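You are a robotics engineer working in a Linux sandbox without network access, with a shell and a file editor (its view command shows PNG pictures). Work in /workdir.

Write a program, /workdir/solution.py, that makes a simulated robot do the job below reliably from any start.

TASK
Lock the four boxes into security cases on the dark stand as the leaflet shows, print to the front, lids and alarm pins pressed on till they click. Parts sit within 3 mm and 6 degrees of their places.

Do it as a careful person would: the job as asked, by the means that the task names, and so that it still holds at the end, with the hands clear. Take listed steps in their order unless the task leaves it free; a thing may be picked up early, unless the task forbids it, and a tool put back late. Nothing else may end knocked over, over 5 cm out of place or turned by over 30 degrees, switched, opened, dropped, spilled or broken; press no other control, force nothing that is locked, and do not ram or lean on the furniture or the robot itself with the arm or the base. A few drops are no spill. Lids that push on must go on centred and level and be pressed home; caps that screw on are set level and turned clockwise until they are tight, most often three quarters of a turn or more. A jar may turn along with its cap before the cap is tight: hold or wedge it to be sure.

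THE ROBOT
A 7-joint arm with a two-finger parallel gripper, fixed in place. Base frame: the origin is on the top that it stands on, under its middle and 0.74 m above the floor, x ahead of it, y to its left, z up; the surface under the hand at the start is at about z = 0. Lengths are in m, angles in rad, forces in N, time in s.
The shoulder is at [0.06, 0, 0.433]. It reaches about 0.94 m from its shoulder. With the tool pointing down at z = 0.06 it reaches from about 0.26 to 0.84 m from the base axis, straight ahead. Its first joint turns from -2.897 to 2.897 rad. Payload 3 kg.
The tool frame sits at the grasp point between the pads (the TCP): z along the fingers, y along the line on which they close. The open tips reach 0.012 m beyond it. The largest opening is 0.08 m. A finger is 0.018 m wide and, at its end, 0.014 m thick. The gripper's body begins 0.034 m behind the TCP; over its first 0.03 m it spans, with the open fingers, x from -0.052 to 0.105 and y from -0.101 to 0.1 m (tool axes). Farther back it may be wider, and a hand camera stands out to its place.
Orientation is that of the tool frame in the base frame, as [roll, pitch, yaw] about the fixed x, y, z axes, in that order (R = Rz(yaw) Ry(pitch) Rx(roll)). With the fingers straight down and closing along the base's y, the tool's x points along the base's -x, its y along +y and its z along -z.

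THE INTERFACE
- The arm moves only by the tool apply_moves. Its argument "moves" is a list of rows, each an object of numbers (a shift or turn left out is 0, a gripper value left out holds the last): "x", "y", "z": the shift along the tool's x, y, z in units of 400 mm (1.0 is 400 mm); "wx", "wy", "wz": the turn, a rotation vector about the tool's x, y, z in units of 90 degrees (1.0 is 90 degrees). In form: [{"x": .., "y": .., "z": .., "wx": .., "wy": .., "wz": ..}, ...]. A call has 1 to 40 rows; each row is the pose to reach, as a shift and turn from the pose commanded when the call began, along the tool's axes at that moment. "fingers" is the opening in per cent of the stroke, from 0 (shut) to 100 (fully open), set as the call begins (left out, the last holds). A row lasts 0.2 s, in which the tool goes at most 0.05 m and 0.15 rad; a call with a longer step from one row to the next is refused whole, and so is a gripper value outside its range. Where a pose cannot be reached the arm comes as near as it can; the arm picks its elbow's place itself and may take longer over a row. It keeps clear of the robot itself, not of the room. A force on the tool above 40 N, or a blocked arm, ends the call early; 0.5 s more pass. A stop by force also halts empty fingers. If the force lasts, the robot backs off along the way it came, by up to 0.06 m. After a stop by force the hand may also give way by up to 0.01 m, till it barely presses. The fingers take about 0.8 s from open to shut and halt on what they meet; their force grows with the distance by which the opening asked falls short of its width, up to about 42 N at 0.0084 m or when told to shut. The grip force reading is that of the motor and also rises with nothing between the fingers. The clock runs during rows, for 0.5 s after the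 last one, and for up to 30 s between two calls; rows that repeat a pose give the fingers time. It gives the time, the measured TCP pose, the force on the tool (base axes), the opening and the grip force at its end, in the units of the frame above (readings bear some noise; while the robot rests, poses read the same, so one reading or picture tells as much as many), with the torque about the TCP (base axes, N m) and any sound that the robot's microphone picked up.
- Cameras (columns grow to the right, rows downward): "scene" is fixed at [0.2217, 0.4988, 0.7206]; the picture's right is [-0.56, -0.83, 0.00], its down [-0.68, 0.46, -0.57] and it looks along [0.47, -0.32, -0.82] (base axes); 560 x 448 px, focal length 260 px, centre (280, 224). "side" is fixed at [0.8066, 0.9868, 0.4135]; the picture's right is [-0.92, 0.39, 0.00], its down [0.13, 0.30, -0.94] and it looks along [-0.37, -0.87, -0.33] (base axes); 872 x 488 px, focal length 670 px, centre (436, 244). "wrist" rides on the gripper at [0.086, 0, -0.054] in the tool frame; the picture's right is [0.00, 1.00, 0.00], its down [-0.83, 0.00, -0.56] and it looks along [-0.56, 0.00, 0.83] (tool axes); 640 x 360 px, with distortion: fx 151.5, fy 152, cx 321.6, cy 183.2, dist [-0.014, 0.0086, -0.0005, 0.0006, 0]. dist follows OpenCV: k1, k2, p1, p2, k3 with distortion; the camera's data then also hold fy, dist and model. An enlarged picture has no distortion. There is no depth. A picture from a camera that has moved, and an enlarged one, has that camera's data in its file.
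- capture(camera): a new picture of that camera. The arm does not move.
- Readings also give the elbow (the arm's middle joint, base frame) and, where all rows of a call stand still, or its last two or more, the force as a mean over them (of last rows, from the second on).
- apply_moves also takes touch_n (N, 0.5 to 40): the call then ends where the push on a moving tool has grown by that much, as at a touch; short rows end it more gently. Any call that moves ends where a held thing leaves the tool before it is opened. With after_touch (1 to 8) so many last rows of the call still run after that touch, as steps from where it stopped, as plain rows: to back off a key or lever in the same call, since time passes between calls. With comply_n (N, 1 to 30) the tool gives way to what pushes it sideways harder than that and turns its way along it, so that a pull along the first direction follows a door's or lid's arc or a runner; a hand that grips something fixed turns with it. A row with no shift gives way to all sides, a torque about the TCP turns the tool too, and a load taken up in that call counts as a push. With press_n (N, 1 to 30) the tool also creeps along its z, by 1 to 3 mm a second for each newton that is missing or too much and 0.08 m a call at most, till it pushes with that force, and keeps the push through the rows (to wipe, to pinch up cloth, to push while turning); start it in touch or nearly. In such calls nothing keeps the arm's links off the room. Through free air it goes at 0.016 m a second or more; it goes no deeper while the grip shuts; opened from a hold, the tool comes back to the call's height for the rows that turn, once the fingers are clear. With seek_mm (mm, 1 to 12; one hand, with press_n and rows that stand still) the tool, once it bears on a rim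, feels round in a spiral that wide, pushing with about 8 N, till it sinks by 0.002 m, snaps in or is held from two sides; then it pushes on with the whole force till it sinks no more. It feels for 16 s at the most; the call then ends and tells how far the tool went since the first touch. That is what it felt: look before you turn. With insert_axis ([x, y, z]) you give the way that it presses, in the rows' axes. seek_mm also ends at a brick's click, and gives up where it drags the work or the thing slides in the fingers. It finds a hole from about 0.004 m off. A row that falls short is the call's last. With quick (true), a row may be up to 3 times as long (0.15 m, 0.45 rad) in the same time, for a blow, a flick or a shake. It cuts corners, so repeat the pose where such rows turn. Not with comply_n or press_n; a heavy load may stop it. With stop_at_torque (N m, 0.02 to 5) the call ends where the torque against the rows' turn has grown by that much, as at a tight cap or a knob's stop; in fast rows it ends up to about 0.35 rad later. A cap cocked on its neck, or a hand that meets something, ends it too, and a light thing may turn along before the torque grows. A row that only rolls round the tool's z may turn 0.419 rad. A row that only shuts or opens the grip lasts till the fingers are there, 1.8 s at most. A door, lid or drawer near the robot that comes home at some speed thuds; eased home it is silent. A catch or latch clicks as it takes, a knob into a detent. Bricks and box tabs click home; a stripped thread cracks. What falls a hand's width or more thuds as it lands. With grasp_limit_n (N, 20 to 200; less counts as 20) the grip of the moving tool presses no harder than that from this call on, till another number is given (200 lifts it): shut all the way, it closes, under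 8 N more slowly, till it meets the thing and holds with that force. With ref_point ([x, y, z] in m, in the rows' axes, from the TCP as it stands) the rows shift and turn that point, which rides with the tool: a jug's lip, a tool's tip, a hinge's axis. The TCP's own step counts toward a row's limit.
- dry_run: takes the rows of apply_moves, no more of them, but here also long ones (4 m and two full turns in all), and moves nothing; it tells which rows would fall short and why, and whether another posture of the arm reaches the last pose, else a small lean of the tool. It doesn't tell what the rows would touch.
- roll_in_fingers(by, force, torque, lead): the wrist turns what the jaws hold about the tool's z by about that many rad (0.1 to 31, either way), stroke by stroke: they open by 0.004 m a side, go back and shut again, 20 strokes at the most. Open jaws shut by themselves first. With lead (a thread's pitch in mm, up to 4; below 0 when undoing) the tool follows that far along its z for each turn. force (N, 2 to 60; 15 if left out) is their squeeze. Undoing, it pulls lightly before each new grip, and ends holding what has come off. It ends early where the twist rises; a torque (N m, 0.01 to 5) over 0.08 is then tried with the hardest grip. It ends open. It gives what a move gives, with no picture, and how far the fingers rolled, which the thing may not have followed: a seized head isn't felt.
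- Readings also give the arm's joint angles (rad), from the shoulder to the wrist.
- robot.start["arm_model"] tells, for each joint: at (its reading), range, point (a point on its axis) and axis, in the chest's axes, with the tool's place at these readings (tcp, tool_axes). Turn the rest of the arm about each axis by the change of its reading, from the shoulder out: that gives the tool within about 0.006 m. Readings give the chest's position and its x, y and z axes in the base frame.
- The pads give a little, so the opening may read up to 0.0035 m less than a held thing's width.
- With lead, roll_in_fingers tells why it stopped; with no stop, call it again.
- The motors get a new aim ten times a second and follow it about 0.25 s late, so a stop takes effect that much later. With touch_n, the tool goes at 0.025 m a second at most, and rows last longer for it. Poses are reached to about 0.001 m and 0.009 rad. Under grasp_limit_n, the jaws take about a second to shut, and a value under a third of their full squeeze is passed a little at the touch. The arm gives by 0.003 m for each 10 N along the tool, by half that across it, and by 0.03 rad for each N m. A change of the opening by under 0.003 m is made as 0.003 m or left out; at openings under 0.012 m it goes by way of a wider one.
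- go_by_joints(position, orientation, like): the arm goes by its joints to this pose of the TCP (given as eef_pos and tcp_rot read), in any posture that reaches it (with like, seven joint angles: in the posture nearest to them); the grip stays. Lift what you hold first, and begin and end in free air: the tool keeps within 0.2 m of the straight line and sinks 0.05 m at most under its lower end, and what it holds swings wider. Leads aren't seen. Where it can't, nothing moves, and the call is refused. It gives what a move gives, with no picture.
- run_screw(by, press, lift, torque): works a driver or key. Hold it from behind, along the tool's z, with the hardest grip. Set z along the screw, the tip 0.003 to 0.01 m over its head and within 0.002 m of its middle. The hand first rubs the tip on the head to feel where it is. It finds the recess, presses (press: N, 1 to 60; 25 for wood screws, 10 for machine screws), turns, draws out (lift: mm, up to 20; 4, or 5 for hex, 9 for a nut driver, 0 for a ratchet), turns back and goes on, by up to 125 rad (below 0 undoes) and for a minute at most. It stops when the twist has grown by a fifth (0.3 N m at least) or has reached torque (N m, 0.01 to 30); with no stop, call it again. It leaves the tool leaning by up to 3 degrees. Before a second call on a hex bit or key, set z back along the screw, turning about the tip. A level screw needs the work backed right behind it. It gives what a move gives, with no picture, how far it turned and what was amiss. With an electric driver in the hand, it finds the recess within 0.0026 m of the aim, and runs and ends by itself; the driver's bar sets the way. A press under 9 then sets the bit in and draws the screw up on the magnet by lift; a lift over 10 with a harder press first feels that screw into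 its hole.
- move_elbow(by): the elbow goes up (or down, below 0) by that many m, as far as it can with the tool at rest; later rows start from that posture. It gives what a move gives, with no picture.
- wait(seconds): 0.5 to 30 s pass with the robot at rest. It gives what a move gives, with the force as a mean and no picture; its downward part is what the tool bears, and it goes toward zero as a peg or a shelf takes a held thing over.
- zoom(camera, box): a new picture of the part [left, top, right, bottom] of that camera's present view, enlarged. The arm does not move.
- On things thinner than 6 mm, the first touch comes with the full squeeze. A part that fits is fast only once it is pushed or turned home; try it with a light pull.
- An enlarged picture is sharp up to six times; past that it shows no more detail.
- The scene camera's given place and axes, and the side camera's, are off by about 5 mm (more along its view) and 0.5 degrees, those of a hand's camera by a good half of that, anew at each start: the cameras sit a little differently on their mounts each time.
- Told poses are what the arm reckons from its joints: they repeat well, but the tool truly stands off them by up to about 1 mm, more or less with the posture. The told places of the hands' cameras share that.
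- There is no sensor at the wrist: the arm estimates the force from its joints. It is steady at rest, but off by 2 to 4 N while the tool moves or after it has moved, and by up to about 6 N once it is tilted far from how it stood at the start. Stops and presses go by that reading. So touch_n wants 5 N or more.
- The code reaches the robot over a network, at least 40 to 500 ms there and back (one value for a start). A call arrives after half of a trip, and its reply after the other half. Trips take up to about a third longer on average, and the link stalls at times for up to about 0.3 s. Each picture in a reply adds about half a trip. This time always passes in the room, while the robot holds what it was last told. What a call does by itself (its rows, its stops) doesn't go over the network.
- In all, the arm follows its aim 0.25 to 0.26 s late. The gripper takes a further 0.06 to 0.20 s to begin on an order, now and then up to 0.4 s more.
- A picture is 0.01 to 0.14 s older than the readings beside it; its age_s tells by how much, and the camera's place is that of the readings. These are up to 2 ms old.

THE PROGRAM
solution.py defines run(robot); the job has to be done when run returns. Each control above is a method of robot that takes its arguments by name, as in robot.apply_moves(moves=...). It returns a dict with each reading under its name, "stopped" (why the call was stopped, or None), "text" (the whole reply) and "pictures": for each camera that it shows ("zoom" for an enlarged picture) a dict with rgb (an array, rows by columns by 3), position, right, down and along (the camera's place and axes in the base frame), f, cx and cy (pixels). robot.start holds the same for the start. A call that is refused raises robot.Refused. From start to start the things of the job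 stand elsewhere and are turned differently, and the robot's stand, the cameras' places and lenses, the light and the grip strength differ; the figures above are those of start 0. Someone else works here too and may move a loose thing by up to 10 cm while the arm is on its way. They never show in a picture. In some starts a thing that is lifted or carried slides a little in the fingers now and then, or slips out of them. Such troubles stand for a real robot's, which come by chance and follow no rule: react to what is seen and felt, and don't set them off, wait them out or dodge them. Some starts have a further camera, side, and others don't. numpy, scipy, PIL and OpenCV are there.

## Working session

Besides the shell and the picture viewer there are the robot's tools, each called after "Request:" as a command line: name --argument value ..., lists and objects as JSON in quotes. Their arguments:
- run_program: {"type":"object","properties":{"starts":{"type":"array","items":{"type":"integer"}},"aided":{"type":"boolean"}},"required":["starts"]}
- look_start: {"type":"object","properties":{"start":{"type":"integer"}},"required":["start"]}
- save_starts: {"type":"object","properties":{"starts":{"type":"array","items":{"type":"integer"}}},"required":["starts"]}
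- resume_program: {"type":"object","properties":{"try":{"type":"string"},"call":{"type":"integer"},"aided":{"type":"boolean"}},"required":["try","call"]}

Start 0 reads:
time_s: 0.0
eef_pos: [0.4446, 0.0256, 0.3464]
tcp_rot: [-3.141, 0.0, -3.141]
wrist_force: [0.0, 0.0, 0.0]
ft_torque: [0.0, 0.0, 0.0]
grip_width: 0.0801
gripper_force: 0.1
joint angles: [0.03, -0.374, 0.038, 2.702, 0.019, 0.815, 0.052]
elbow: [0.0209, 0.0019, 0.7569]
chest position: [0.0001, -0.0, 0.4332]
chest axes: [[1.0, -0.0002, 0.0], [0.0002, 1.0, 0.0], [0.0, 0.0, 1.0]]
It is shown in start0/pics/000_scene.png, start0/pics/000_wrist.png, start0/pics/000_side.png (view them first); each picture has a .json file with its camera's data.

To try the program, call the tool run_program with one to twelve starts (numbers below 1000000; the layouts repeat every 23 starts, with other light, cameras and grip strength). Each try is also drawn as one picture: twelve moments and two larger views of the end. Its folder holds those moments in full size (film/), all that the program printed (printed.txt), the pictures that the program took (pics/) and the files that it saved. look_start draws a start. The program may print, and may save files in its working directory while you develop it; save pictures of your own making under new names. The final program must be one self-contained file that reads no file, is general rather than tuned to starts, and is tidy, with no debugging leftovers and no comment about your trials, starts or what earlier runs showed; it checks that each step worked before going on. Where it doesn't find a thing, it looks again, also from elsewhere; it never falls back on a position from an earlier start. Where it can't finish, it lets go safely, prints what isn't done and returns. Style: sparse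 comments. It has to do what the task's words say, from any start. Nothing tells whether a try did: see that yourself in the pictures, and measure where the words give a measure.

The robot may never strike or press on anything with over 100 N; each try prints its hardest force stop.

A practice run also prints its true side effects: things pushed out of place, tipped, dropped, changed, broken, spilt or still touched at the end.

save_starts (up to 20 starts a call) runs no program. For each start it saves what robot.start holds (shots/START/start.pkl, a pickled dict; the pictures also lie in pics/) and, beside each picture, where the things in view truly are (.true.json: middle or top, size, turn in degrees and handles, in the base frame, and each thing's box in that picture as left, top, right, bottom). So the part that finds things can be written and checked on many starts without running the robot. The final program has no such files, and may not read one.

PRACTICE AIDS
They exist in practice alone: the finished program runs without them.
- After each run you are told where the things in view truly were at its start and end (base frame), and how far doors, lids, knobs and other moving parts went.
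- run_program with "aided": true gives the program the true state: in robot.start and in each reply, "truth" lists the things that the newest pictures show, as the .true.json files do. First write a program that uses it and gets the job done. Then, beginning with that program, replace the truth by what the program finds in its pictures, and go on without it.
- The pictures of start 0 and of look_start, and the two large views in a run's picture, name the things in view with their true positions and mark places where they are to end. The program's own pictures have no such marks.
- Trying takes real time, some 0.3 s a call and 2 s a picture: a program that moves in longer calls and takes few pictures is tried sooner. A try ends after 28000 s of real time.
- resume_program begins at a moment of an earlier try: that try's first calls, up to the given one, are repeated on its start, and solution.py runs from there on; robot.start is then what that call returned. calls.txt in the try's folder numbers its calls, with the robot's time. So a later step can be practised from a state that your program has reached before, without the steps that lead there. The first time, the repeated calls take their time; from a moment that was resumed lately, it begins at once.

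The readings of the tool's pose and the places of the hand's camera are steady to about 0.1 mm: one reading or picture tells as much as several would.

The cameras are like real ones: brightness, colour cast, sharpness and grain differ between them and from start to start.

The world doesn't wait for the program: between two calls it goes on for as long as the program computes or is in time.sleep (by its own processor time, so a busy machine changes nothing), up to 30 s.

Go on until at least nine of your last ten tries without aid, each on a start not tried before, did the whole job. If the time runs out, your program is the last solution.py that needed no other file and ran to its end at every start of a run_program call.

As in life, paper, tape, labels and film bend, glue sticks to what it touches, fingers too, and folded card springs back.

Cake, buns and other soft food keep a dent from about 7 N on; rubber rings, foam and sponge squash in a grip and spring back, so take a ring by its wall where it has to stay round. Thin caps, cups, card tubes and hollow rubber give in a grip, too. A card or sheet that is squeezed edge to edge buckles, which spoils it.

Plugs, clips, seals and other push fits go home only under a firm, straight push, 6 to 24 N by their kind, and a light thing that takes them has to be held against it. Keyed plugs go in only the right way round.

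```bash
cd /workdir && ls -laR . | head -50 && cat start0/pics/*.json && nproc && free -g && python3 --version
```

```text
.:
total 16
drwxr-xr-x  4 agent agent 4096 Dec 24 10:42 .
drwxr-xr-x 22 root  root  4096 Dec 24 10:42 ..
drwxr-xr-x  2 agent agent 4096 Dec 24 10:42 pics
drwxr-xr-x  3 agent agent 4096 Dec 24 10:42 start0

./pics:
total 8
drwxr-xr-x 2 agent agent 4096 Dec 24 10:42 .
drwxr-xr-x 4 agent agent 4096 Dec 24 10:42 ..

./start0:
total 12
drwxr-xr-x 3 agent agent 4096 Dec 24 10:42 .
drwxr-xr-x 4 agent agent 4096 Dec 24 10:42 ..
drwxr-xr-x 2 agent agent 4096 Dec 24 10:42 pics

./start0/pics:
total 1160
drwxr-xr-x 2 agent agent   4096 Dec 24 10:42 .
drwxr-xr-x 3 agent agent   4096 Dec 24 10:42 ..
-rw-r--r-- 1 agent agent    199 Jan  1  1970 000_scene.json
-rw-r--r-- 1 agent agent 355264 Jan  1  1970 000_scene.png
-rw-r--r-- 1 agent agent    198 Jan  1  1970 000_side.json
-rw-r--r-- 1 agent agent 497153 Jan  1  1970 000_side.png
-rw-r--r-- 1 agent agent    275 Jan  1  1970 000_wrist.json
-rw-r--r-- 1 agent agent 307539 Jan  1  1970 000_wrist.png
{"position": [0.2217, 0.4988, 0.7206], "right": [-0.5636, -0.8261, 0.0], "down": [-0.6798, 0.4638, -0.5681], "along": [0.4693, -0.3202, -0.8229], "f": 259.7, "cx": 280.0, "cy": 224.0, "age_s": 0.108}{"position": [0.8066, 0.9868, 0.4135], "right": [-0.9215, 0.3883, 0.0], "down": [0.1272, 0.3019, -0.9448], "along": [-0.3669, -0.8707, -0.3276], "f": 670.4, "cx": 436.0, "cy": 244.0, "age_s": 0.116}{"position": [0.3585, 0.0257, 0.4001], "right": [0.0008, 1.0, -0.0001], "down": [0.8269, -0.0005, 0.5623], "along": [0.5623, -0.0006, -0.8269], "f": 151.5, "cx": 321.6, "cy": 183.2, "fy": 152.0, "dist": [-0.014, 0.0086, -0.0005, 0.0006, 0], "model": "radial", "age_s": 0.131}2
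               total        used        free      shared  buff/cache   available
Mem:               3           0           3           0           0           3
Swap:              0           0           0
Python 3.13.15
```

View /workdir/start0/pics/000_scene.png

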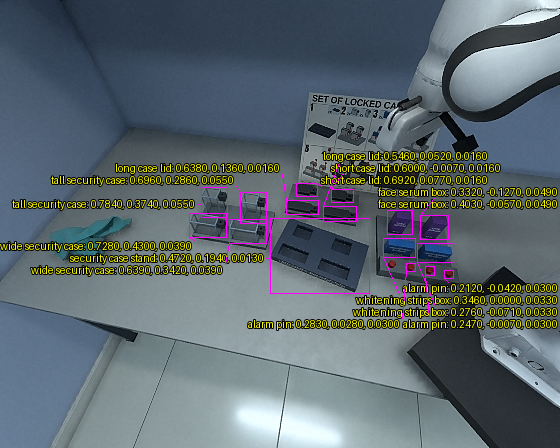

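View /workdir/start0/pics/000_wrist.png

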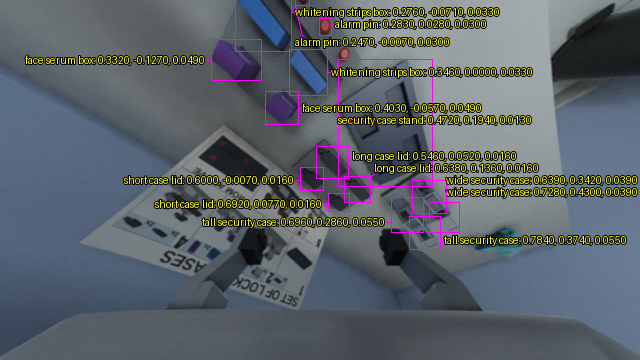

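View /workdir/start0/pics/000_side.png

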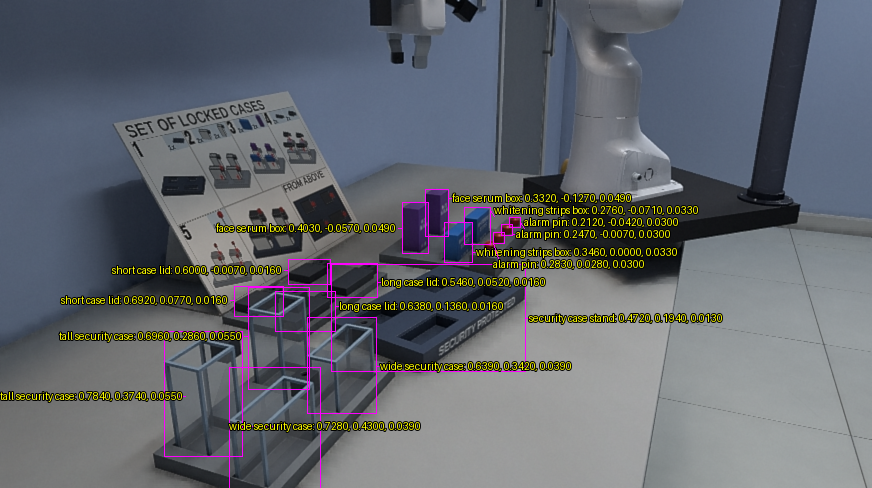

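Request:
save_starts --starts '[0,1,2,3,4,5,6,7,8,9,10,11]'

```text
shots/0: start.pkl, pics/000_scene.true.json, pics/000_wrist.true.json, pics/000_side.true.json
shots/1: start.pkl, pics/000_scene.true.json, pics/000_wrist.true.json, pics/000_side.true.json
shots/2: start.pkl, pics/000_scene.true.json, pics/000_wrist.true.json, pics/000_side.true.json
shots/3: start.pkl, pics/000_scene.true.json, pics/000_wrist.true.json, pics/000_side.true.json
shots/4: start.pkl, pics/000_scene.true.json, pics/000_wrist.true.json, pics/000_side.true.json
shots/5: start.pkl, pics/000_scene.true.json, pics/000_wrist.true.json, pics/000_side.true.json
shots/6: start.pkl, pics/000_scene.true.json, pics/000_wrist.true.json, pics/000_side.true.json
shots/7: start.pkl, pics/000_scene.true.json, pics/000_wrist.true.json, pics/000_side.true.json
shots/8: start.pkl, pics/000_scene.true.json, pics/000_wrist.true.json, pics/000_side.true.json
shots/9: start.pkl, pics/000_scene.true.json, pics/000_wrist.true.json, pics/000_side.true.json
shots/10: start.pkl, pics/000_scene.true.json, pics/000_wrist.true.json, pics/000_side.true.json
shots/11: start.pkl, pics/000_scene.true.json, pics/000_wrist.true.json, pics/000_side.true.json
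```

Request:
save_starts --starts '[12,13,14,15,16,17,18,19,20,21,22]'

```text
shots/12: start.pkl, pics/000_scene.true.json, pics/000_wrist.true.json, pics/000_side.true.json
shots/13: start.pkl, pics/000_scene.true.json, pics/000_wrist.true.json, pics/000_side.true.json
shots/14: start.pkl, pics/000_scene.true.json, pics/000_wrist.true.json, pics/000_side.true.json
shots/15: start.pkl, pics/000_scene.true.json, pics/000_wrist.true.json, pics/000_side.true.json
shots/16: start.pkl, pics/000_scene.true.json, pics/000_wrist.true.json, pics/000_side.true.json
shots/17: start.pkl, pics/000_scene.true.json, pics/000_wrist.true.json, pics/000_side.true.json
shots/18: start.pkl, pics/000_scene.true.json, pics/000_wrist.true.json, pics/000_side.true.json
shots/19: start.pkl, pics/000_scene.true.json, pics/000_wrist.true.json, pics/000_side.true.json
shots/20: start.pkl, pics/000_scene.true.json, pics/000_wrist.true.json, pics/000_side.true.json
shots/21: start.pkl, pics/000_scene.true.json, pics/000_wrist.true.json, pics/000_side.true.json
shots/22: start.pkl, pics/000_scene.true.json, pics/000_wrist.true.json, pics/000_side.true.json
```

```bash
cd /workdir && ls shots/0 shots/0/pics shots/1/pics && cat shots/0/pics/000_scene.true.json && python3 -c "
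import pickle
s=pickle.load(open('shots/0/start.pkl','rb'))
for k,v in s.items():
    if k=='pictures':
        for c,p in v.items():
            print(c,{a:(b if a!='rgb' else b.shape) for a,b in p.items()})
    else: print(k,':',v)
"
```

```text
shots/0:
pics
start.pkl

shots/0/pics:
000_scene.json
000_scene.png
000_scene.true.json
000_side.json
000_side.png
000_side.true.json
000_wrist.json
000_wrist.png
000_wrist.true.json

shots/1/pics:
000_scene.json
000_scene.png
000_scene.true.json
000_side.json
000_side.png
000_side.true.json
000_wrist.json
000_wrist.png
000_wrist.true.json
{"time_s": 0.0, "things": [{"name": "security case stand", "centre": [0.472, 0.194, 0.013], "size": [0.26, 0.15, 0.026], "yaw": -148.0, "tilt": 0, "foot_top_z": [0.0, 0.026], "box": [270, 218, 369, 293]}, {"name": "tall security case", "centre": [0.784, 0.374, 0.055], "size": [0.072, 0.04, 0.102], "yaw": -135.0, "tilt": 0, "foot_top_z": [0.004, 0.106], "box": [201, 187, 227, 217]}, {"name": "face serum box", "centre": [0.403, -0.057, 0.049], "size": [0.041, 0.031, 0.089], "yaw": -135.0, "tilt": 0, "foot_top_z": [0.004, 0.093], "box": [387, 210, 412, 234]}, {"name": "tall security case", "centre": [0.696, 0.286, 0.055], "size": [0.072, 0.04, 0.102], "yaw": -135.0, "tilt": 0, "foot_top_z": [0.004, 0.106], "box": [240, 192, 266, 223]}, {"name": "face serum box", "centre": [0.332, -0.127, 0.049], "size": [0.041, 0.031, 0.089], "yaw": -135.0, "tilt": 0, "foot_top_z": [0.004, 0.093], "box": [420, 215, 448, 239]}, {"name": "wide security case", "centre": [0.728, 0.43, 0.039], "size": [0.104, 0.034, 0.07], "yaw": -135.0, "tilt": 0, "foot_top_z": [0.004, 0.074], "box": [189, 213, 226, 237]}, {"name": "whitening strips box", "centre": [0.346, 0.0, 0.033], "size": [0.073, 0.025, 0.057], "yaw": -135.0,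 "tilt": 0, "foot_top_z": [0.004, 0.061], "box": [383, 238, 415, 257]}, {"name": "wide security case", "centre": [0.639, 0.342, 0.039], "size": [0.104, 0.034, 0.07], "yaw": -135.0, "tilt": 0, "foot_top_z": [0.004, 0.074], "box": [229, 219, 266, 243]}, {"name": "whitening strips box", "centre": [0.276, -0.071, 0.033], "size": [0.073, 0.025, 0.057], "yaw": -135.0, "tilt": 0, "foot_top_z": [0.004, 0.061], "box": [417, 243, 453, 262]}, {"name": "short case lid", "centre": [0.692, 0.077, 0.016], "size": [0.072, 0.04, 0.021], "yaw": -138.0, "tilt": 0, "foot_top_z": [0.005, 0.026], "box": [296, 183, 317, 196]}, {"name": "alarm pin", "centre": [0.212, -0.042, 0.03], "size": [0.019, 0.019, 0.047], "yaw": -135.0, "tilt": 0, "foot_top_z": [0.006, 0.053], "box": [444, 270, 453, 278]}, {"name": "short case lid", "centre": [0.6, -0.007, 0.016], "size": [0.072, 0.04, 0.021], "yaw": -138.0, "tilt": 0, "foot_top_z": [0.005, 0.026], "box": [331, 189, 353, 202]}, {"name": "alarm pin", "centre": [0.247, -0.007, 0.03], "size": [0.019, 0.019, 0.047], "yaw": -135.0, "tilt": 0, "foot_top_z": [0.006, 0.053], "box": [425, 266, 434, 275]}, {"name": "long case lid", "centre": [0.638, 0.136, 0.016], "size": [0.104, 0.034, 0.021], "yaw": -138.0, "tilt": 0, "foot_top_z": [0.005, 0.026], "box": [286, 200, 318, 214]}, {"name": "alarm pin", "centre": [0.283, 0.028, 0.03], "size": [0.019, 0.019, 0.047], "yaw": -135.0, "tilt": 0, "foot_top_z": [0.006, 0.053], "box": [406, 263, 415, 271]}, {"name": "long case lid", "centre": [0.546, 0.052, 0.016], "size": [0.104, 0.034, 0.021], "yaw": -138.0, "tilt": 0, "foot_top_z": [0.005, 0.026], "box": [323, 206, 356, 221]}]}stopped : None
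text : time_s: 0.0
eef_pos: [0.4446, 0.0256, 0.3464]
tcp_rot: [-3.141, 0.0, -3.141]
wrist_force: [0.0, 0.0, 0.0]
ft_torque: [0.0, 0.0, 0.0]
grip_width: 0.0801
gripper_force: 0.1
joint angles: [0.03, -0.374, 0.038, 2.702, 0.019, 0.815, 0.052]
elbow: [0.0209, 0.0019, 0.7569]
chest position: [0.0001, -0.0, 0.4332]
chest axes: [[1.0, -0.0002, 0.0], [0.0002, 1.0, 0.0], [0.0, 0.0, 1.0]]
time_s : 0.0
eef_pos : [0.4446, 0.0256, 0.3464]
tcp_rot : [-3.141, 0.0, -3.141]
wrist_force : [0.0, 0.0, 0.0]
ft_torque : [0.0, 0.0, 0.0]
grip_width : 0.0801
gripper_force : 0.1
joint angles : [0.03, -0.374, 0.038, 2.702, 0.019, 0.815, 0.052]
elbow : [0.0209, 0.0019, 0.7569]
chest position : [0.0001, -0.0, 0.4332]
chest axes : [[1.0, -0.0002, 0.0], [0.0002, 1.0, 0.0], [0.0, 0.0, 1.0]]
scene {'position': array([0.2217, 0.4988, 0.7206]), 'right': array([-0.5636, -0.8261,  0.    ]), 'down': array([-0.6798,  0.4638, -0.5681]), 'along': array([ 0.4693, -0.3202, -0.8229]), 'f': 259.7, 'cx': 280.0, 'cy': 224.0, 'age_s': 0.108, 'rgb': (448, 560, 3)}
wrist {'position': array([0.3585, 0.0257, 0.4001]), 'right': array([ 8.e-04,  1.e+00, -1.e-04]), 'down': array([ 8.269e-01, -5.000e-04,  5.623e-01]), 'along': array([ 5.623e-01, -6.000e-04, -8.269e-01]), 'f': 151.5, 'cx': 321.6, 'cy': 183.2, 'fy': 152.0, 'dist': array([-0.014 ,  0.0086, -0.0005,  0.0006,  0.    ]), 'model': 'radial', 'age_s': 0.131, 'rgb': (360, 640, 3)}
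side {'position': array([0.8066, 0.9868, 0.4135]), 'right': array([-0.9215,  0.3883,  0.    ]), 'down': array([ 0.1272,  0.3019, -0.9448]), 'along': array([-0.3669, -0.8707, -0.3276]), 'f': 670.4, 'cx': 436.0, 'cy': 244.0, 'age_s': 0.116, 'rgb': (488, 872, 3)}
arm_model : {'at': [0.0288, -0.37385, 0.0391, 2.70107, 0.01955, 0.81437, 0.05201], 'range': [[-2.86234, 2.86234], [-1.72788, 1.72788], [-2.86234, 2.86234], [0.10472, 3.03687], [-2.86234, 2.86234], [-0.57596, 3.12414], [-3.64774, 2.07694]], 'point': [[0.06, 0.0, 0.0], [0.06, 0.0, 0.0], [-0.0554, -0.0033, 0.2942], [0.0213, 0.0021, 0.3243], [0.3566, 0.0211, 0.1207], [0.3566, 0.0211, 0.1207], [0.4444, 0.0256, 0.0137]], 'axis': [[0.0, 0.0, 1.0], [-0.0288, 0.9996, 0.0], [-0.3651, -0.0105, 0.9309], [-0.0651, 0.9978, -0.0143], [0.7262, 0.0376, -0.6865], [-0.0517, 0.9987, 0.0], [-0.0002, 0.0, -1.0]], 'slides': [False, False, False, False, False, False, False], 'tcp': [0.4444, 0.0256, -0.0863], 'tool_axes': [[-1.0, 0.0002, 0.0002], [0.0002, 1.0, 0.0], [-0.0002, 0.0, -1.0]]}
```

```bash
cd /workdir && mkdir -p tmp && cat > tmp/mont.py <<'E'
import pickle, numpy as np, cv2, json
ims=[]
for s in range(23):
    st=pickle.load(open(f'shots/{s}/start.pkl','rb'))
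    im=st['pictures']['scene']['rgb'].copy()
    print(s, list(st['pictures']), im.shape, st['eef_pos'], st['tcp_rot'], np.round(st['pictures']['scene']['position'],2), st['pictures']['scene']['f'], st['pictures']['wrist']['f'], st['pictures']['wrist']['rgb'].shape)
    cv2.putText(im,str(s),(10,30),0,1,(255,255,0),2)
    ims.append(cv2.resize(im,(560,448)))
ims.append(np.zeros_like(ims[0]))
for k in range(2):
    g=np.vstack([np.hstack(ims[k*12+r*4:k*12+r*4+4]) for r in range(3)])
    cv2.imwrite(f'tmp/scenes{k}.png',g[...,::-1])
E
python3 tmp/mont.py
python3 - <<'E'
import json
for s in range(23):
    T={}
    for c in ['scene','wrist','side']:
        try:
            for t in json.load(open(f'/workdir/shots/{s}/pics/000_{c}.true.json'))['things']:
                T[(t['name'],tuple(t['centre']))]=t
        except Exception as e: pass
    print('---',s,len(T))
    for k in sorted(T):
        t=T[k]
        if s<4 or t['name'] in('security case stand',): print(t['name'],t['centre'],t['size'],t['yaw'],t['foot_top_z'], [k for k in t if k not in ('name','centre','size','yaw','tilt','foot_top_z','box')])
E
```

```text
0 ['scene', 'wrist', 'side'] (448, 560, 3) [0.4446, 0.0256, 0.3464] [-3.141, 0.0, -3.141] [0.22 0.5  0.72] 259.7 151.5 (360, 640, 3)
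1 ['scene', 'wrist', 'side'] (448, 560, 3) [0.1362, -0.4556, 0.307] [-3.142, 0.0, 3.141] [ 0.4  -0.5   0.72] 192.1 151.5 (360, 640, 3)
2 ['scene', 'wrist', 'side'] (448, 560, 3) [0.3233, -0.4291, 0.3223] [3.14, -0.002, -3.138] [0.4  0.5  0.56] 219.6 151.5 (360, 640, 3)
3 ['scene', 'wrist', 'side'] (448, 560, 3) [0.5012, -0.2085, 0.3099] [3.14, 0.0, 3.14] [0.4  0.65 0.56] 230.3 151.5 (360, 640, 3)
4 ['scene', 'wrist', 'side'] (448, 560, 3) [0.3975, 0.2933, 0.2524] [-3.141, 0.0, 3.142] [0.05 0.5  0.72] 187.7 151.5 (360, 640, 3)
5 ['scene', 'wrist', 'side'] (448, 560, 3) [0.3314, -0.4313, 0.3002] [-3.142, 0.0, 3.141] [0.4  0.5  0.56] 268.1 151.5 (360, 640, 3)
6 ['scene', 'wrist', 'side'] (448, 560, 3) [0.3386, 0.2811, 0.2613] [-3.14, -0.002, 3.14] [ 0.05 -0.5   0.72] 216.6 151.5 (360, 640, 3)
7 ['scene', 'wrist', 'side'] (448, 560, 3) [0.4523, 0.3301, 0.3376] [-3.141, 0.0, 3.141] [0.22 0.65 0.72] 231.8 151.5 (360, 640, 3)
8 ['scene', 'wrist', 'side'] (448, 560, 3) [0.1946, -0.3529, 0.3411] [3.14, 0.0, 3.141] [ 0.4  -0.5   0.56] 205.9 151.5 (360, 640, 3)
9 ['scene', 'wrist', 'side'] (448, 560, 3) [0.4735, 0.1065, 0.3369] [3.141, 0.0, -3.142] [ 0.22 -0.5   0.72] 199.9 151.5 (360, 640, 3)
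10 ['scene', 'wrist', 'side'] (448, 560, 3) [0.3683, 0.3551, 0.3396] [3.141, 0.0, -3.142] [ 0.22 -0.5   0.72] 282.3 151.5 (360, 640, 3)
11 ['scene', 'wrist', 'side'] (448, 560, 3) [0.0792, -0.3875, 0.2968] [-3.142, 0.0, 3.138] [ 0.22 -0.5   0.56] 187.7 151.5 (360, 640, 3)
12 ['scene', 'wrist', 'side'] (448, 560, 3) [0.4608, -0.0062, 0.2942] [-3.141, 0.0, 3.142] [ 0.22 -0.5   0.72] 255.3 151.5 (360, 640, 3)
13 ['scene', 'wrist', 'side'] (448, 560, 3) [0.4493, 0.2783, 0.3314] [3.141, 0.0, 3.138] [0.22 0.5  0.56] 218.1 151.5 (360, 640, 3)
14 ['scene', 'wrist', 'side'] (448, 560, 3) [-0.0014, 0.499, 0.275] [-3.142, 0.0, 3.142] [0.05 0.5  0.72] 210.1 151.5 (360, 640, 3)
15 ['scene', 'wrist', 'side'] (448, 560, 3) [0.2999, -0.3286, 0.3186] [-3.141, 0.0, -3.14] [ 0.22 -0.5   0.56] 258.0 151.5 (360, 640, 3)
16 ['scene', 'wrist', 'side'] (448, 560, 3) [0.3506, 0.354, 0.2962] [3.141, -0.002, 3.14] [ 0.22 -0.5   0.72] 260.9 151.5 (360, 640, 3)
17 ['scene', 'wrist', 'side'] (448, 560, 3) [0.4173, 0.2511, 0.2582] [-3.141, 0.0, -3.142] [0.4  0.5  0.72] 286.9 151.5 (360, 640, 3)
18 ['scene', 'wrist', 'side'] (448, 560, 3) [0.5289, -0.1567, 0.2595] [3.142, 0.0, 3.141] [0.4  0.65 0.56] 235.9 151.5 (360, 640, 3)
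19 ['scene', 'wrist', 'side'] (448, 560, 3) [0.2872, 0.391, 0.2693] [-3.14, -0.001, 3.14] [0.4  0.5  0.72] 211.2 151.5 (360, 640, 3)
20 ['scene', 'wrist', 'side'] (448, 560, 3) [0.4301, -0.2874, 0.2683] [-3.141, -0.002, 3.141] [ 0.4  -0.5   0.72] 230.1 151.5 (360, 640, 3)
21 ['scene', 'wrist', 'side'] (448, 560, 3) [0.3641, 0.3676, 0.2614] [3.14, 0.002, -3.14] [0.05 0.5  0.72] 217.8 151.5 (360, 640, 3)
22 ['scene', 'wrist', 'side'] (448, 560, 3) [0.4642, -0.1419, 0.3392] [-3.141, 0.0, 3.141] [ 0.05 -0.5   0.72] 231.8 151.5 (360, 640, 3)
--- 0 16
alarm pin [0.212, -0.042, 0.03] [0.019, 0.019, 0.047] -135.0 [0.006, 0.053] []
alarm pin [0.247, -0.007, 0.03] [0.019, 0.019, 0.047] -135.0 [0.006, 0.053] []
alarm pin [0.283, 0.028, 0.03] [0.019, 0.019, 0.047] -135.0 [0.006, 0.053] []
face serum box [0.332, -0.127, 0.049] [0.041, 0.031, 0.089] -135.0 [0.004, 0.093] []
face serum box [0.403, -0.057, 0.049] [0.041, 0.031, 0.089] -135.0 [0.004, 0.093] []
long case lid [0.546, 0.052, 0.016] [0.104, 0.034, 0.021] -138.0 [0.005, 0.026] []
long case lid [0.638, 0.136, 0.016] [0.104, 0.034, 0.021] -138.0 [0.005, 0.026] []
security case stand [0.472, 0.194, 0.013] [0.26, 0.15, 0.026] -148.0 [0.0, 0.026] []
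short case lid [0.6, -0.007, 0.016] [0.072, 0.04, 0.021] -138.0 [0.005, 0.026] []
short case lid [0.692, 0.077, 0.016] [0.072, 0.04, 0.021] -138.0 [0.005, 0.026] []
tall security case [0.696, 0.286, 0.055] [0.072, 0.04, 0.102] -135.0 [0.004, 0.106] []
tall security case [0.784, 0.374, 0.055] [0.072, 0.04, 0.102] -135.0 [0.004, 0.106] []
whitening strips box [0.276, -0.071, 0.033] [0.073, 0.025, 0.057] -135.0 [0.004, 0.061] []
whitening strips box [0.346, 0.0, 0.033] [0.073, 0.025, 0.057] -135.0 [0.004, 0.061] []
wide security case [0.639, 0.342, 0.039] [0.104, 0.034, 0.07] -135.0 [0.004, 0.074] []
wide security case [0.728, 0.43, 0.039] [0.104, 0.034, 0.07] -135.0 [0.004, 0.074] []
--- 1 16
alarm pin [0.068, -0.183, 0.03] [0.019, 0.019, 0.047] -178.0 [0.006, 0.053] []
alarm pin [0.118, -0.181, 0.03] [0.019, 0.019, 0.047] -178.0 [0.006, 0.053] []
alarm pin [0.168, -0.179, 0.03] [0.019, 0.019, 0.047] -178.0 [0.006, 0.053] []
face serum box [0.098, -0.327, 0.049] [0.041, 0.031, 0.089] -178.0 [0.004, 0.093] []
face serum box [0.198, -0.323, 0.049] [0.041, 0.031, 0.089] -178.0 [0.004, 0.093] []
long case lid [0.357, -0.353, 0.016] [0.104, 0.034, 0.021] 179.0 [0.005, 0.026] []
long case lid [0.482, -0.356, 0.016] [0.104, 0.034, 0.021] 179.0 [0.005, 0.026] []
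security case stand [0.429, -0.199, 0.013] [0.26, 0.15, 0.026] 178.0 [0.0, 0.026] []
short case lid [0.355, -0.433, 0.016] [0.072, 0.04, 0.021] 179.0 [0.005, 0.026] []
short case lid [0.48, -0.436, 0.016] [0.072, 0.04, 0.021] 179.0 [0.005, 0.026] []
tall security case [0.644, -0.29, 0.055] [0.072, 0.04, 0.102] 180.0 [0.004, 0.106] []
tall security case [0.769, -0.29, 0.055] [0.072, 0.04, 0.102] 180.0 [0.004, 0.106] []
whitening strips box [0.095, -0.247, 0.033] [0.073, 0.025, 0.057] -178.0 [0.004, 0.061] []
whitening strips box [0.195, -0.243, 0.033] [0.073, 0.025, 0.057] -178.0 [0.004, 0.061] []
wide security case [0.644, -0.21, 0.039] [0.104, 0.034, 0.07] 180.0 [0.004, 0.074] []
wide security case [0.769, -0.21, 0.039] [0.104, 0.034, 0.07] 180.0 [0.004, 0.074] []
--- 2 16
alarm pin [0.07, -0.18, 0.03] [0.019, 0.019, 0.047] 180.0 [0.006, 0.053] []
alarm pin [0.12, -0.18, 0.03] [0.019, 0.019, 0.047] -180.0 [0.006, 0.053] []
alarm pin [0.17, -0.18, 0.03] [0.019, 0.019, 0.047] -180.0 [0.006, 0.053] []
face serum box [0.095, -0.325, 0.049] [0.041, 0.031, 0.089] -180.0 [0.004, 0.093] []
face serum box [0.195, -0.325, 0.049] [0.041, 0.031, 0.089] -180.0 [0.004, 0.093] []
long case lid [0.347, -0.356, 0.016] [0.104, 0.034, 0.021] -180.0 [0.005, 0.026] []
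long case lid [0.472, -0.355, 0.016] [0.104, 0.034, 0.021] -180.0 [0.005, 0.026] []
security case stand [0.406, -0.212, 0.013] [0.26, 0.15, 0.026] -170.0 [0.0, 0.026] []
short case lid [0.347, -0.436, 0.016] [0.072, 0.04, 0.021] -180.0 [0.005, 0.026] []
short case lid [0.472, -0.435, 0.016] [0.072, 0.04, 0.021] -180.0 [0.005, 0.026] []
tall security case [0.648, -0.29, 0.055] [0.072, 0.04, 0.102] -174.0 [0.004, 0.106] []
tall security case [0.773, -0.277, 0.055] [0.072, 0.04, 0.102] -174.0 [0.004, 0.106] []
whitening strips box [0.095, -0.245, 0.033] [0.073, 0.025, 0.057] -180.0 [0.004, 0.061] []
whitening strips box [0.195, -0.245, 0.033] [0.073, 0.025, 0.057] -180.0 [0.004, 0.061] []
wide security case [0.64, -0.21, 0.039] [0.104, 0.034, 0.07] -174.0 [0.004, 0.074] []
wide security case [0.764, -0.198, 0.039] [0.104, 0.034, 0.07] -174.0 [0.004, 0.074] []
--- 3 16
alarm pin [0.221, -0.047, 0.03] [0.019, 0.019, 0.047] -133.0 [0.006, 0.053] []
alarm pin [0.255, -0.01, 0.03] [0.019, 0.019, 0.047] -133.0 [0.006, 0.053] []
alarm pin [0.289, 0.026, 0.03] [0.019, 0.019, 0.047] -133.0 [0.006, 0.053] []
face serum box [0.344, -0.127, 0.049] [0.041, 0.031, 0.089] -133.0 [0.004, 0.093] []
face serum box [0.412, -0.054, 0.049] [0.041, 0.031, 0.089] -133.0 [0.004, 0.093] []
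long case lid [0.544, 0.027, 0.016] [0.104, 0.034, 0.021] -135.0 [0.005, 0.026] []
long case lid [0.632, 0.116, 0.016] [0.104, 0.034, 0.021] -135.0 [0.005, 0.026] []
security case stand [0.493, 0.169, 0.013] [0.26, 0.15, 0.026] -133.0 [0.0, 0.026] []
short case lid [0.6, -0.029, 0.016] [0.072, 0.04, 0.021] -135.0 [0.005, 0.026] []
short case lid [0.689, 0.059, 0.016] [0.072, 0.04, 0.021] -135.0 [0.005, 0.026] []
tall security case [0.702, 0.285, 0.055] [0.072, 0.04, 0.102] -128.0 [0.004, 0.106] []
tall security case [0.778, 0.385, 0.055] [0.072, 0.04, 0.102] -128.0 [0.004, 0.106] []
whitening strips box [0.286, -0.073, 0.033] [0.073, 0.025, 0.057] -133.0 [0.004, 0.061] []
whitening strips box [0.354, 0.0, 0.033] [0.073, 0.025, 0.057] -133.0 [0.004, 0.061] []
wide security case [0.638, 0.334, 0.039] [0.104, 0.034, 0.07] -128.0 [0.004, 0.074] []
wide security case [0.714, 0.433, 0.039] [0.104, 0.034, 0.07] -128.0 [0.004, 0.074] []
--- 4 16
security case stand [0.185, 0.459, 0.013] [0.26, 0.15, 0.026] -94.0 [0.0, 0.026] []
--- 5 16
security case stand [0.427, -0.194, 0.013] [0.26, 0.15, 0.026] 179.0 [0.0, 0.026] []
--- 6 16
security case stand [0.47, 0.201, 0.013] [0.26, 0.15, 0.026] -143.0 [0.0, 0.026] []
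--- 7 16
security case stand [0.231, 0.478, 0.013] [0.26, 0.15, 0.026] -86.0 [0.0, 0.026] []
--- 8 16
security case stand [0.412, -0.198, 0.013] [0.26, 0.15, 0.026] 168.0 [0.0, 0.026] []
--- 9 16
security case stand [0.275, -0.022, 0.013] [0.26, 0.15, 0.026] -143.0 [0.0, 0.026] []
--- 10 16
security case stand [0.463, 0.178, 0.013] [0.26, 0.15, 0.026] -139.0 [0.0, 0.026] []
--- 11 16
security case stand [0.421, -0.204, 0.013] [0.26, 0.15, 0.026] 171.0 [0.0, 0.026] []
--- 12 16
security case stand [0.422, -0.202, 0.013] [0.26, 0.15, 0.026] 163.0 [0.0, 0.026] []
--- 13 16
security case stand [0.45, 0.15, 0.013] [0.26, 0.15, 0.026] -134.0 [0.0, 0.026] []
--- 14 16
security case stand [0.195, 0.458, 0.013] [0.26, 0.15, 0.026] -93.0 [0.0, 0.026] []
--- 15 16
security case stand [0.359, -0.228, 0.013] [0.26, 0.15, 0.026] -178.0 [0.0, 0.026] []
--- 16 16
security case stand [0.458, 0.187, 0.013] [0.26, 0.15, 0.026] -134.0 [0.0, 0.026] []
--- 17 16
security case stand [0.208, 0.476, 0.013] [0.26, 0.15, 0.026] -88.0 [0.0, 0.026] []
--- 18 16
security case stand [0.458, 0.143, 0.013] [0.26, 0.15, 0.026] -136.0 [0.0, 0.026] []
--- 19 16
security case stand [0.463, 0.194, 0.013] [0.26, 0.15, 0.026] -138.0 [0.0, 0.026] []
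--- 20 16
security case stand [0.365, -0.186, 0.013] [0.26, 0.15, 0.026] -174.0 [0.0, 0.026] []
--- 21 16
security case stand [0.222, 0.475, 0.013] [0.26, 0.15, 0.026] -88.0 [0.0, 0.026] []
--- 22 16
security case stand [0.37, -0.218, 0.013] [0.26, 0.15, 0.026] 175.0 [0.0, 0.026] []
```

View /workdir/tmp/scenes0.png

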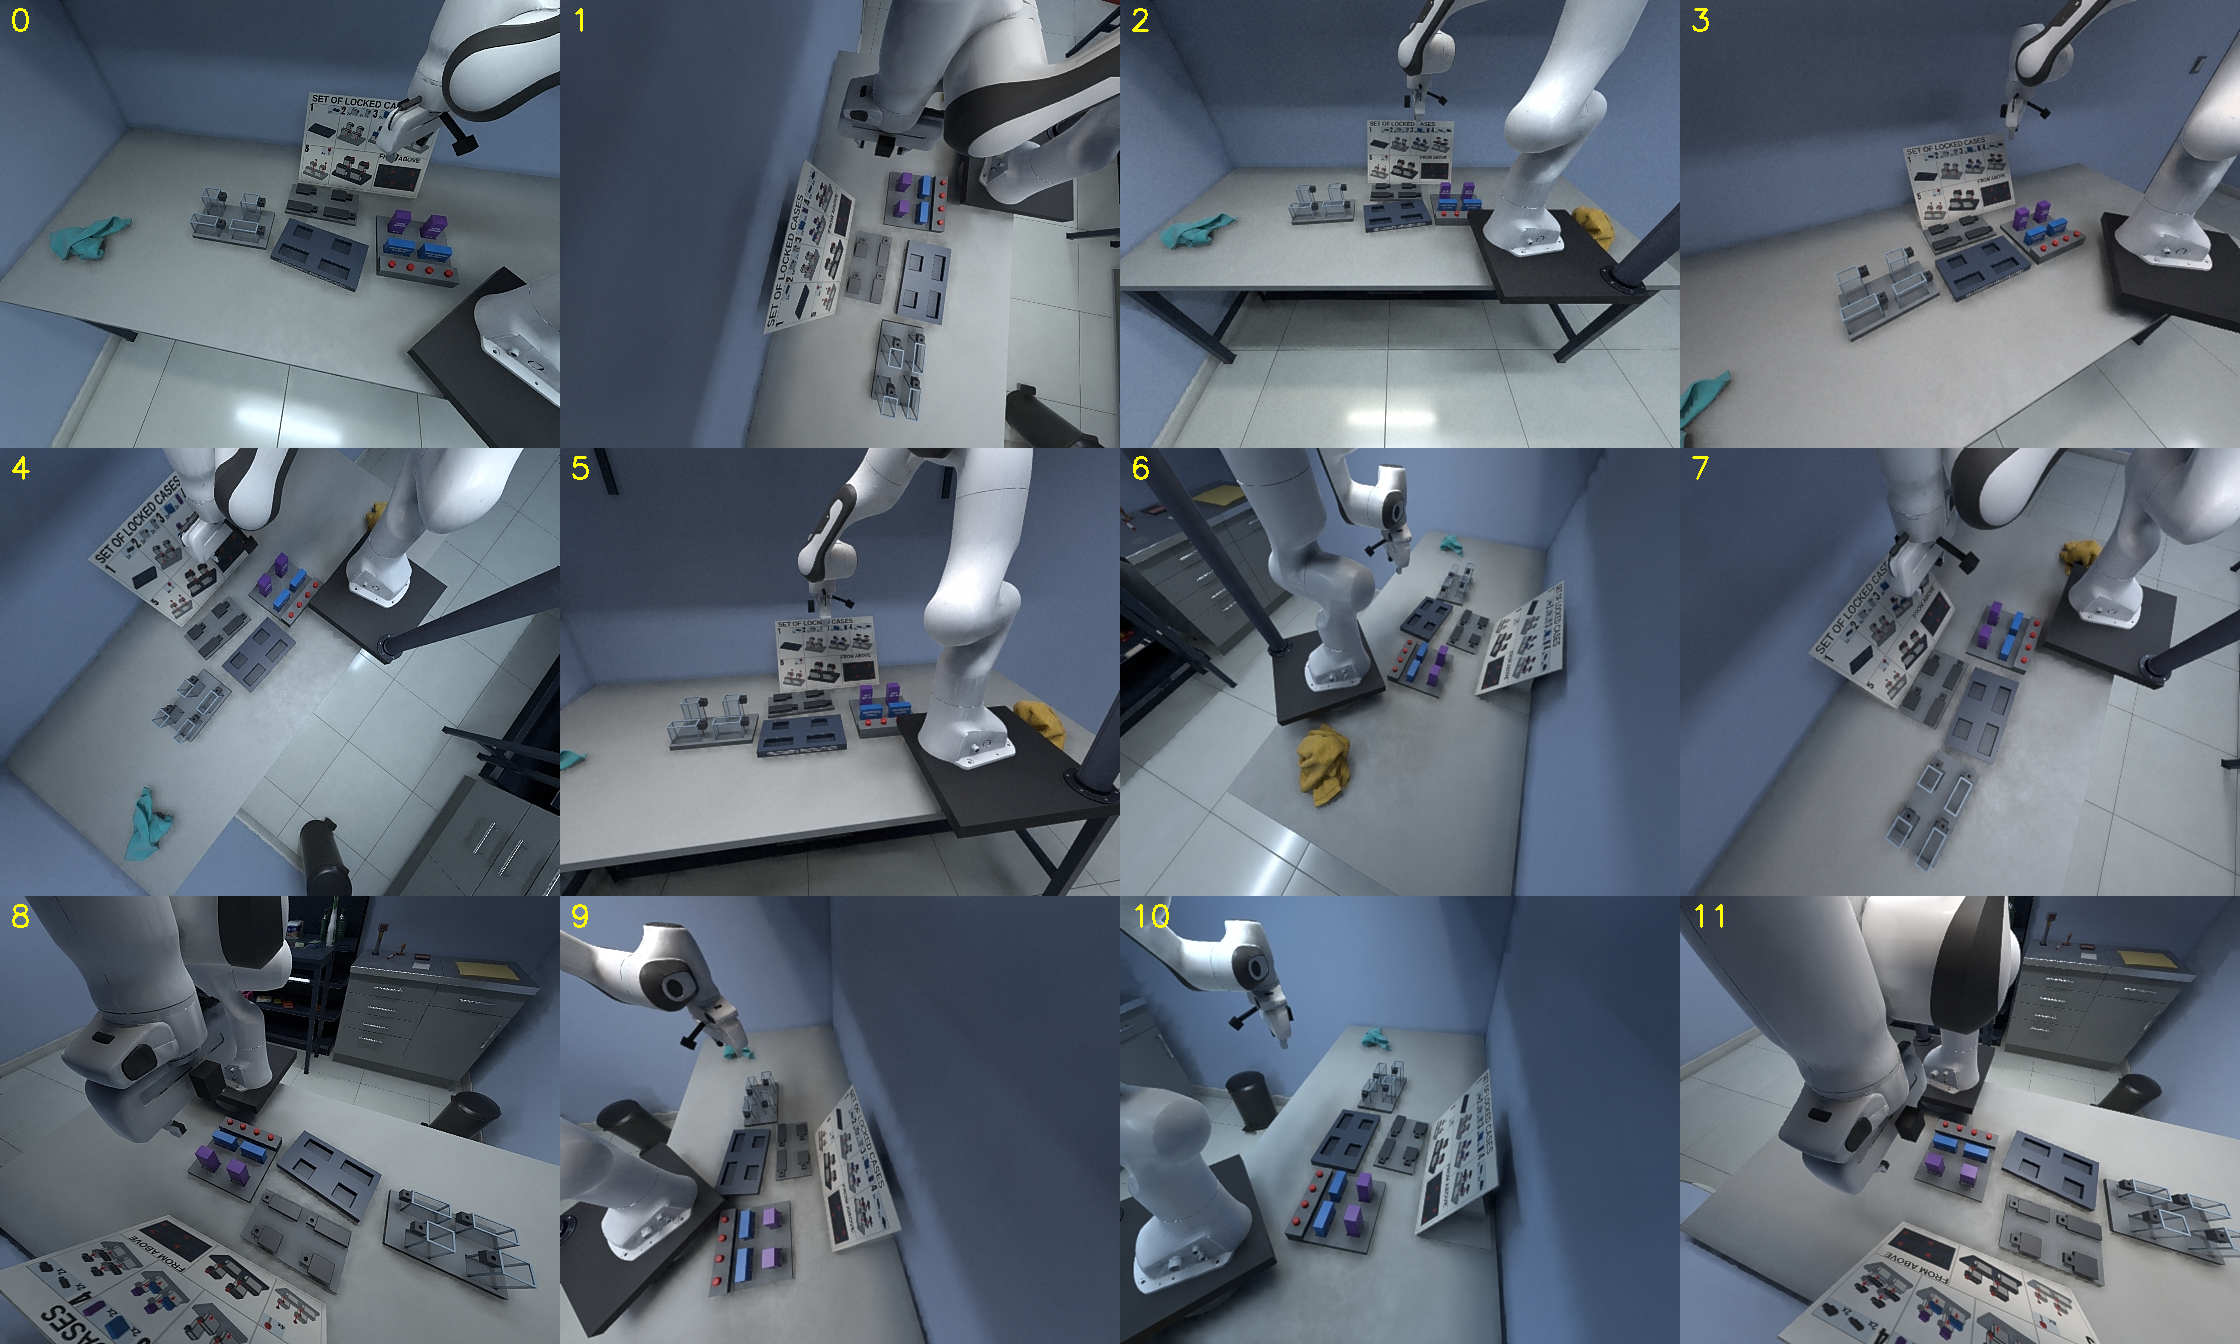

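View /workdir/tmp/scenes1.png

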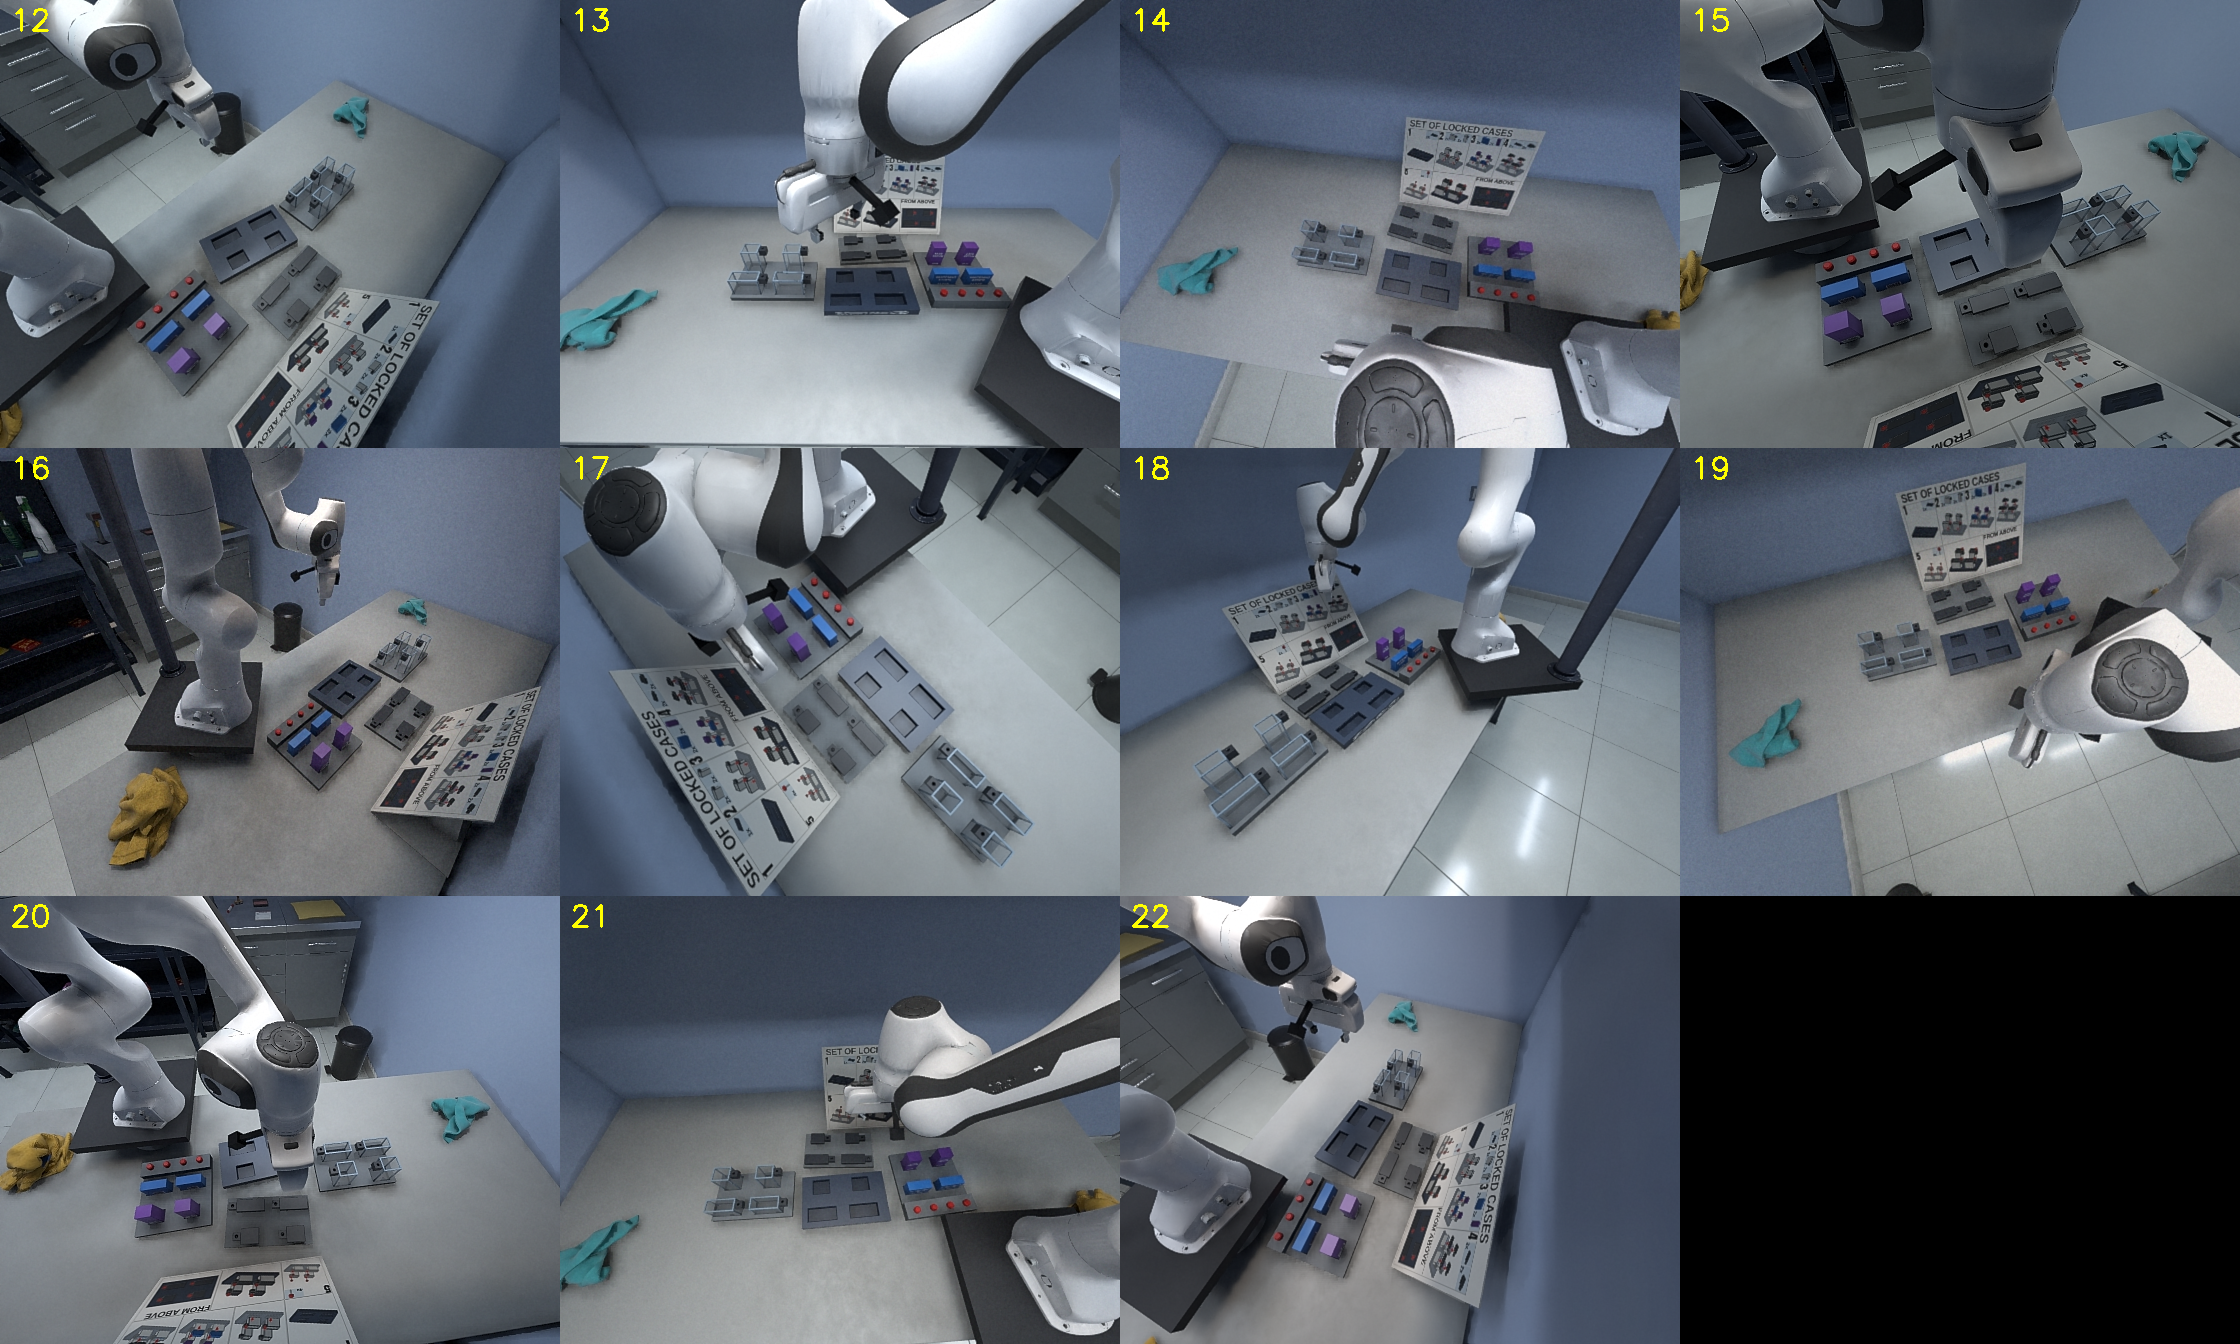

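```bash
cd /workdir && cat > solution.py <<'E'
import numpy as np, cv2
def run(robot):
    def z(cam, box, name):
        r=robot.zoom(camera=cam, box=box)
        p=r['pictures']['zoom']
        print(name, p['rgb'].shape, {k:v for k,v in p.items() if k!='rgb'})
        cv2.imwrite(name+'.png', p['rgb'][...,::-1])
        return r
    r=z('side',[100,80,380,300],'leaf_side')
    print(r['text']); print(r.keys())
    z('scene',[295,85,445,205],'leaf_scene')
    z('side',[140,280,400,488],'cases_side')
    z('side',[370,170,550,290],'boxes_side')
    z('side',[230,240,400,340],'lids_side')
    z('side',[360,250,540,380],'stand_side')
    z('scene',[180,175,280,255],'cases_scene')
    z('scene',[275,170,370,240],'lids_scene')
    z('scene',[265,210,375,300],'stand_scene')
    z('scene',[365,200,470,290],'boxes_scene')
    z('wrist',[80,120,340,310],'leaf_wrist')
    print(robot.start.get('truth'))
    print([a for a in dir(robot) if not a.startswith('_')])
E
```

```text
(no output)
```

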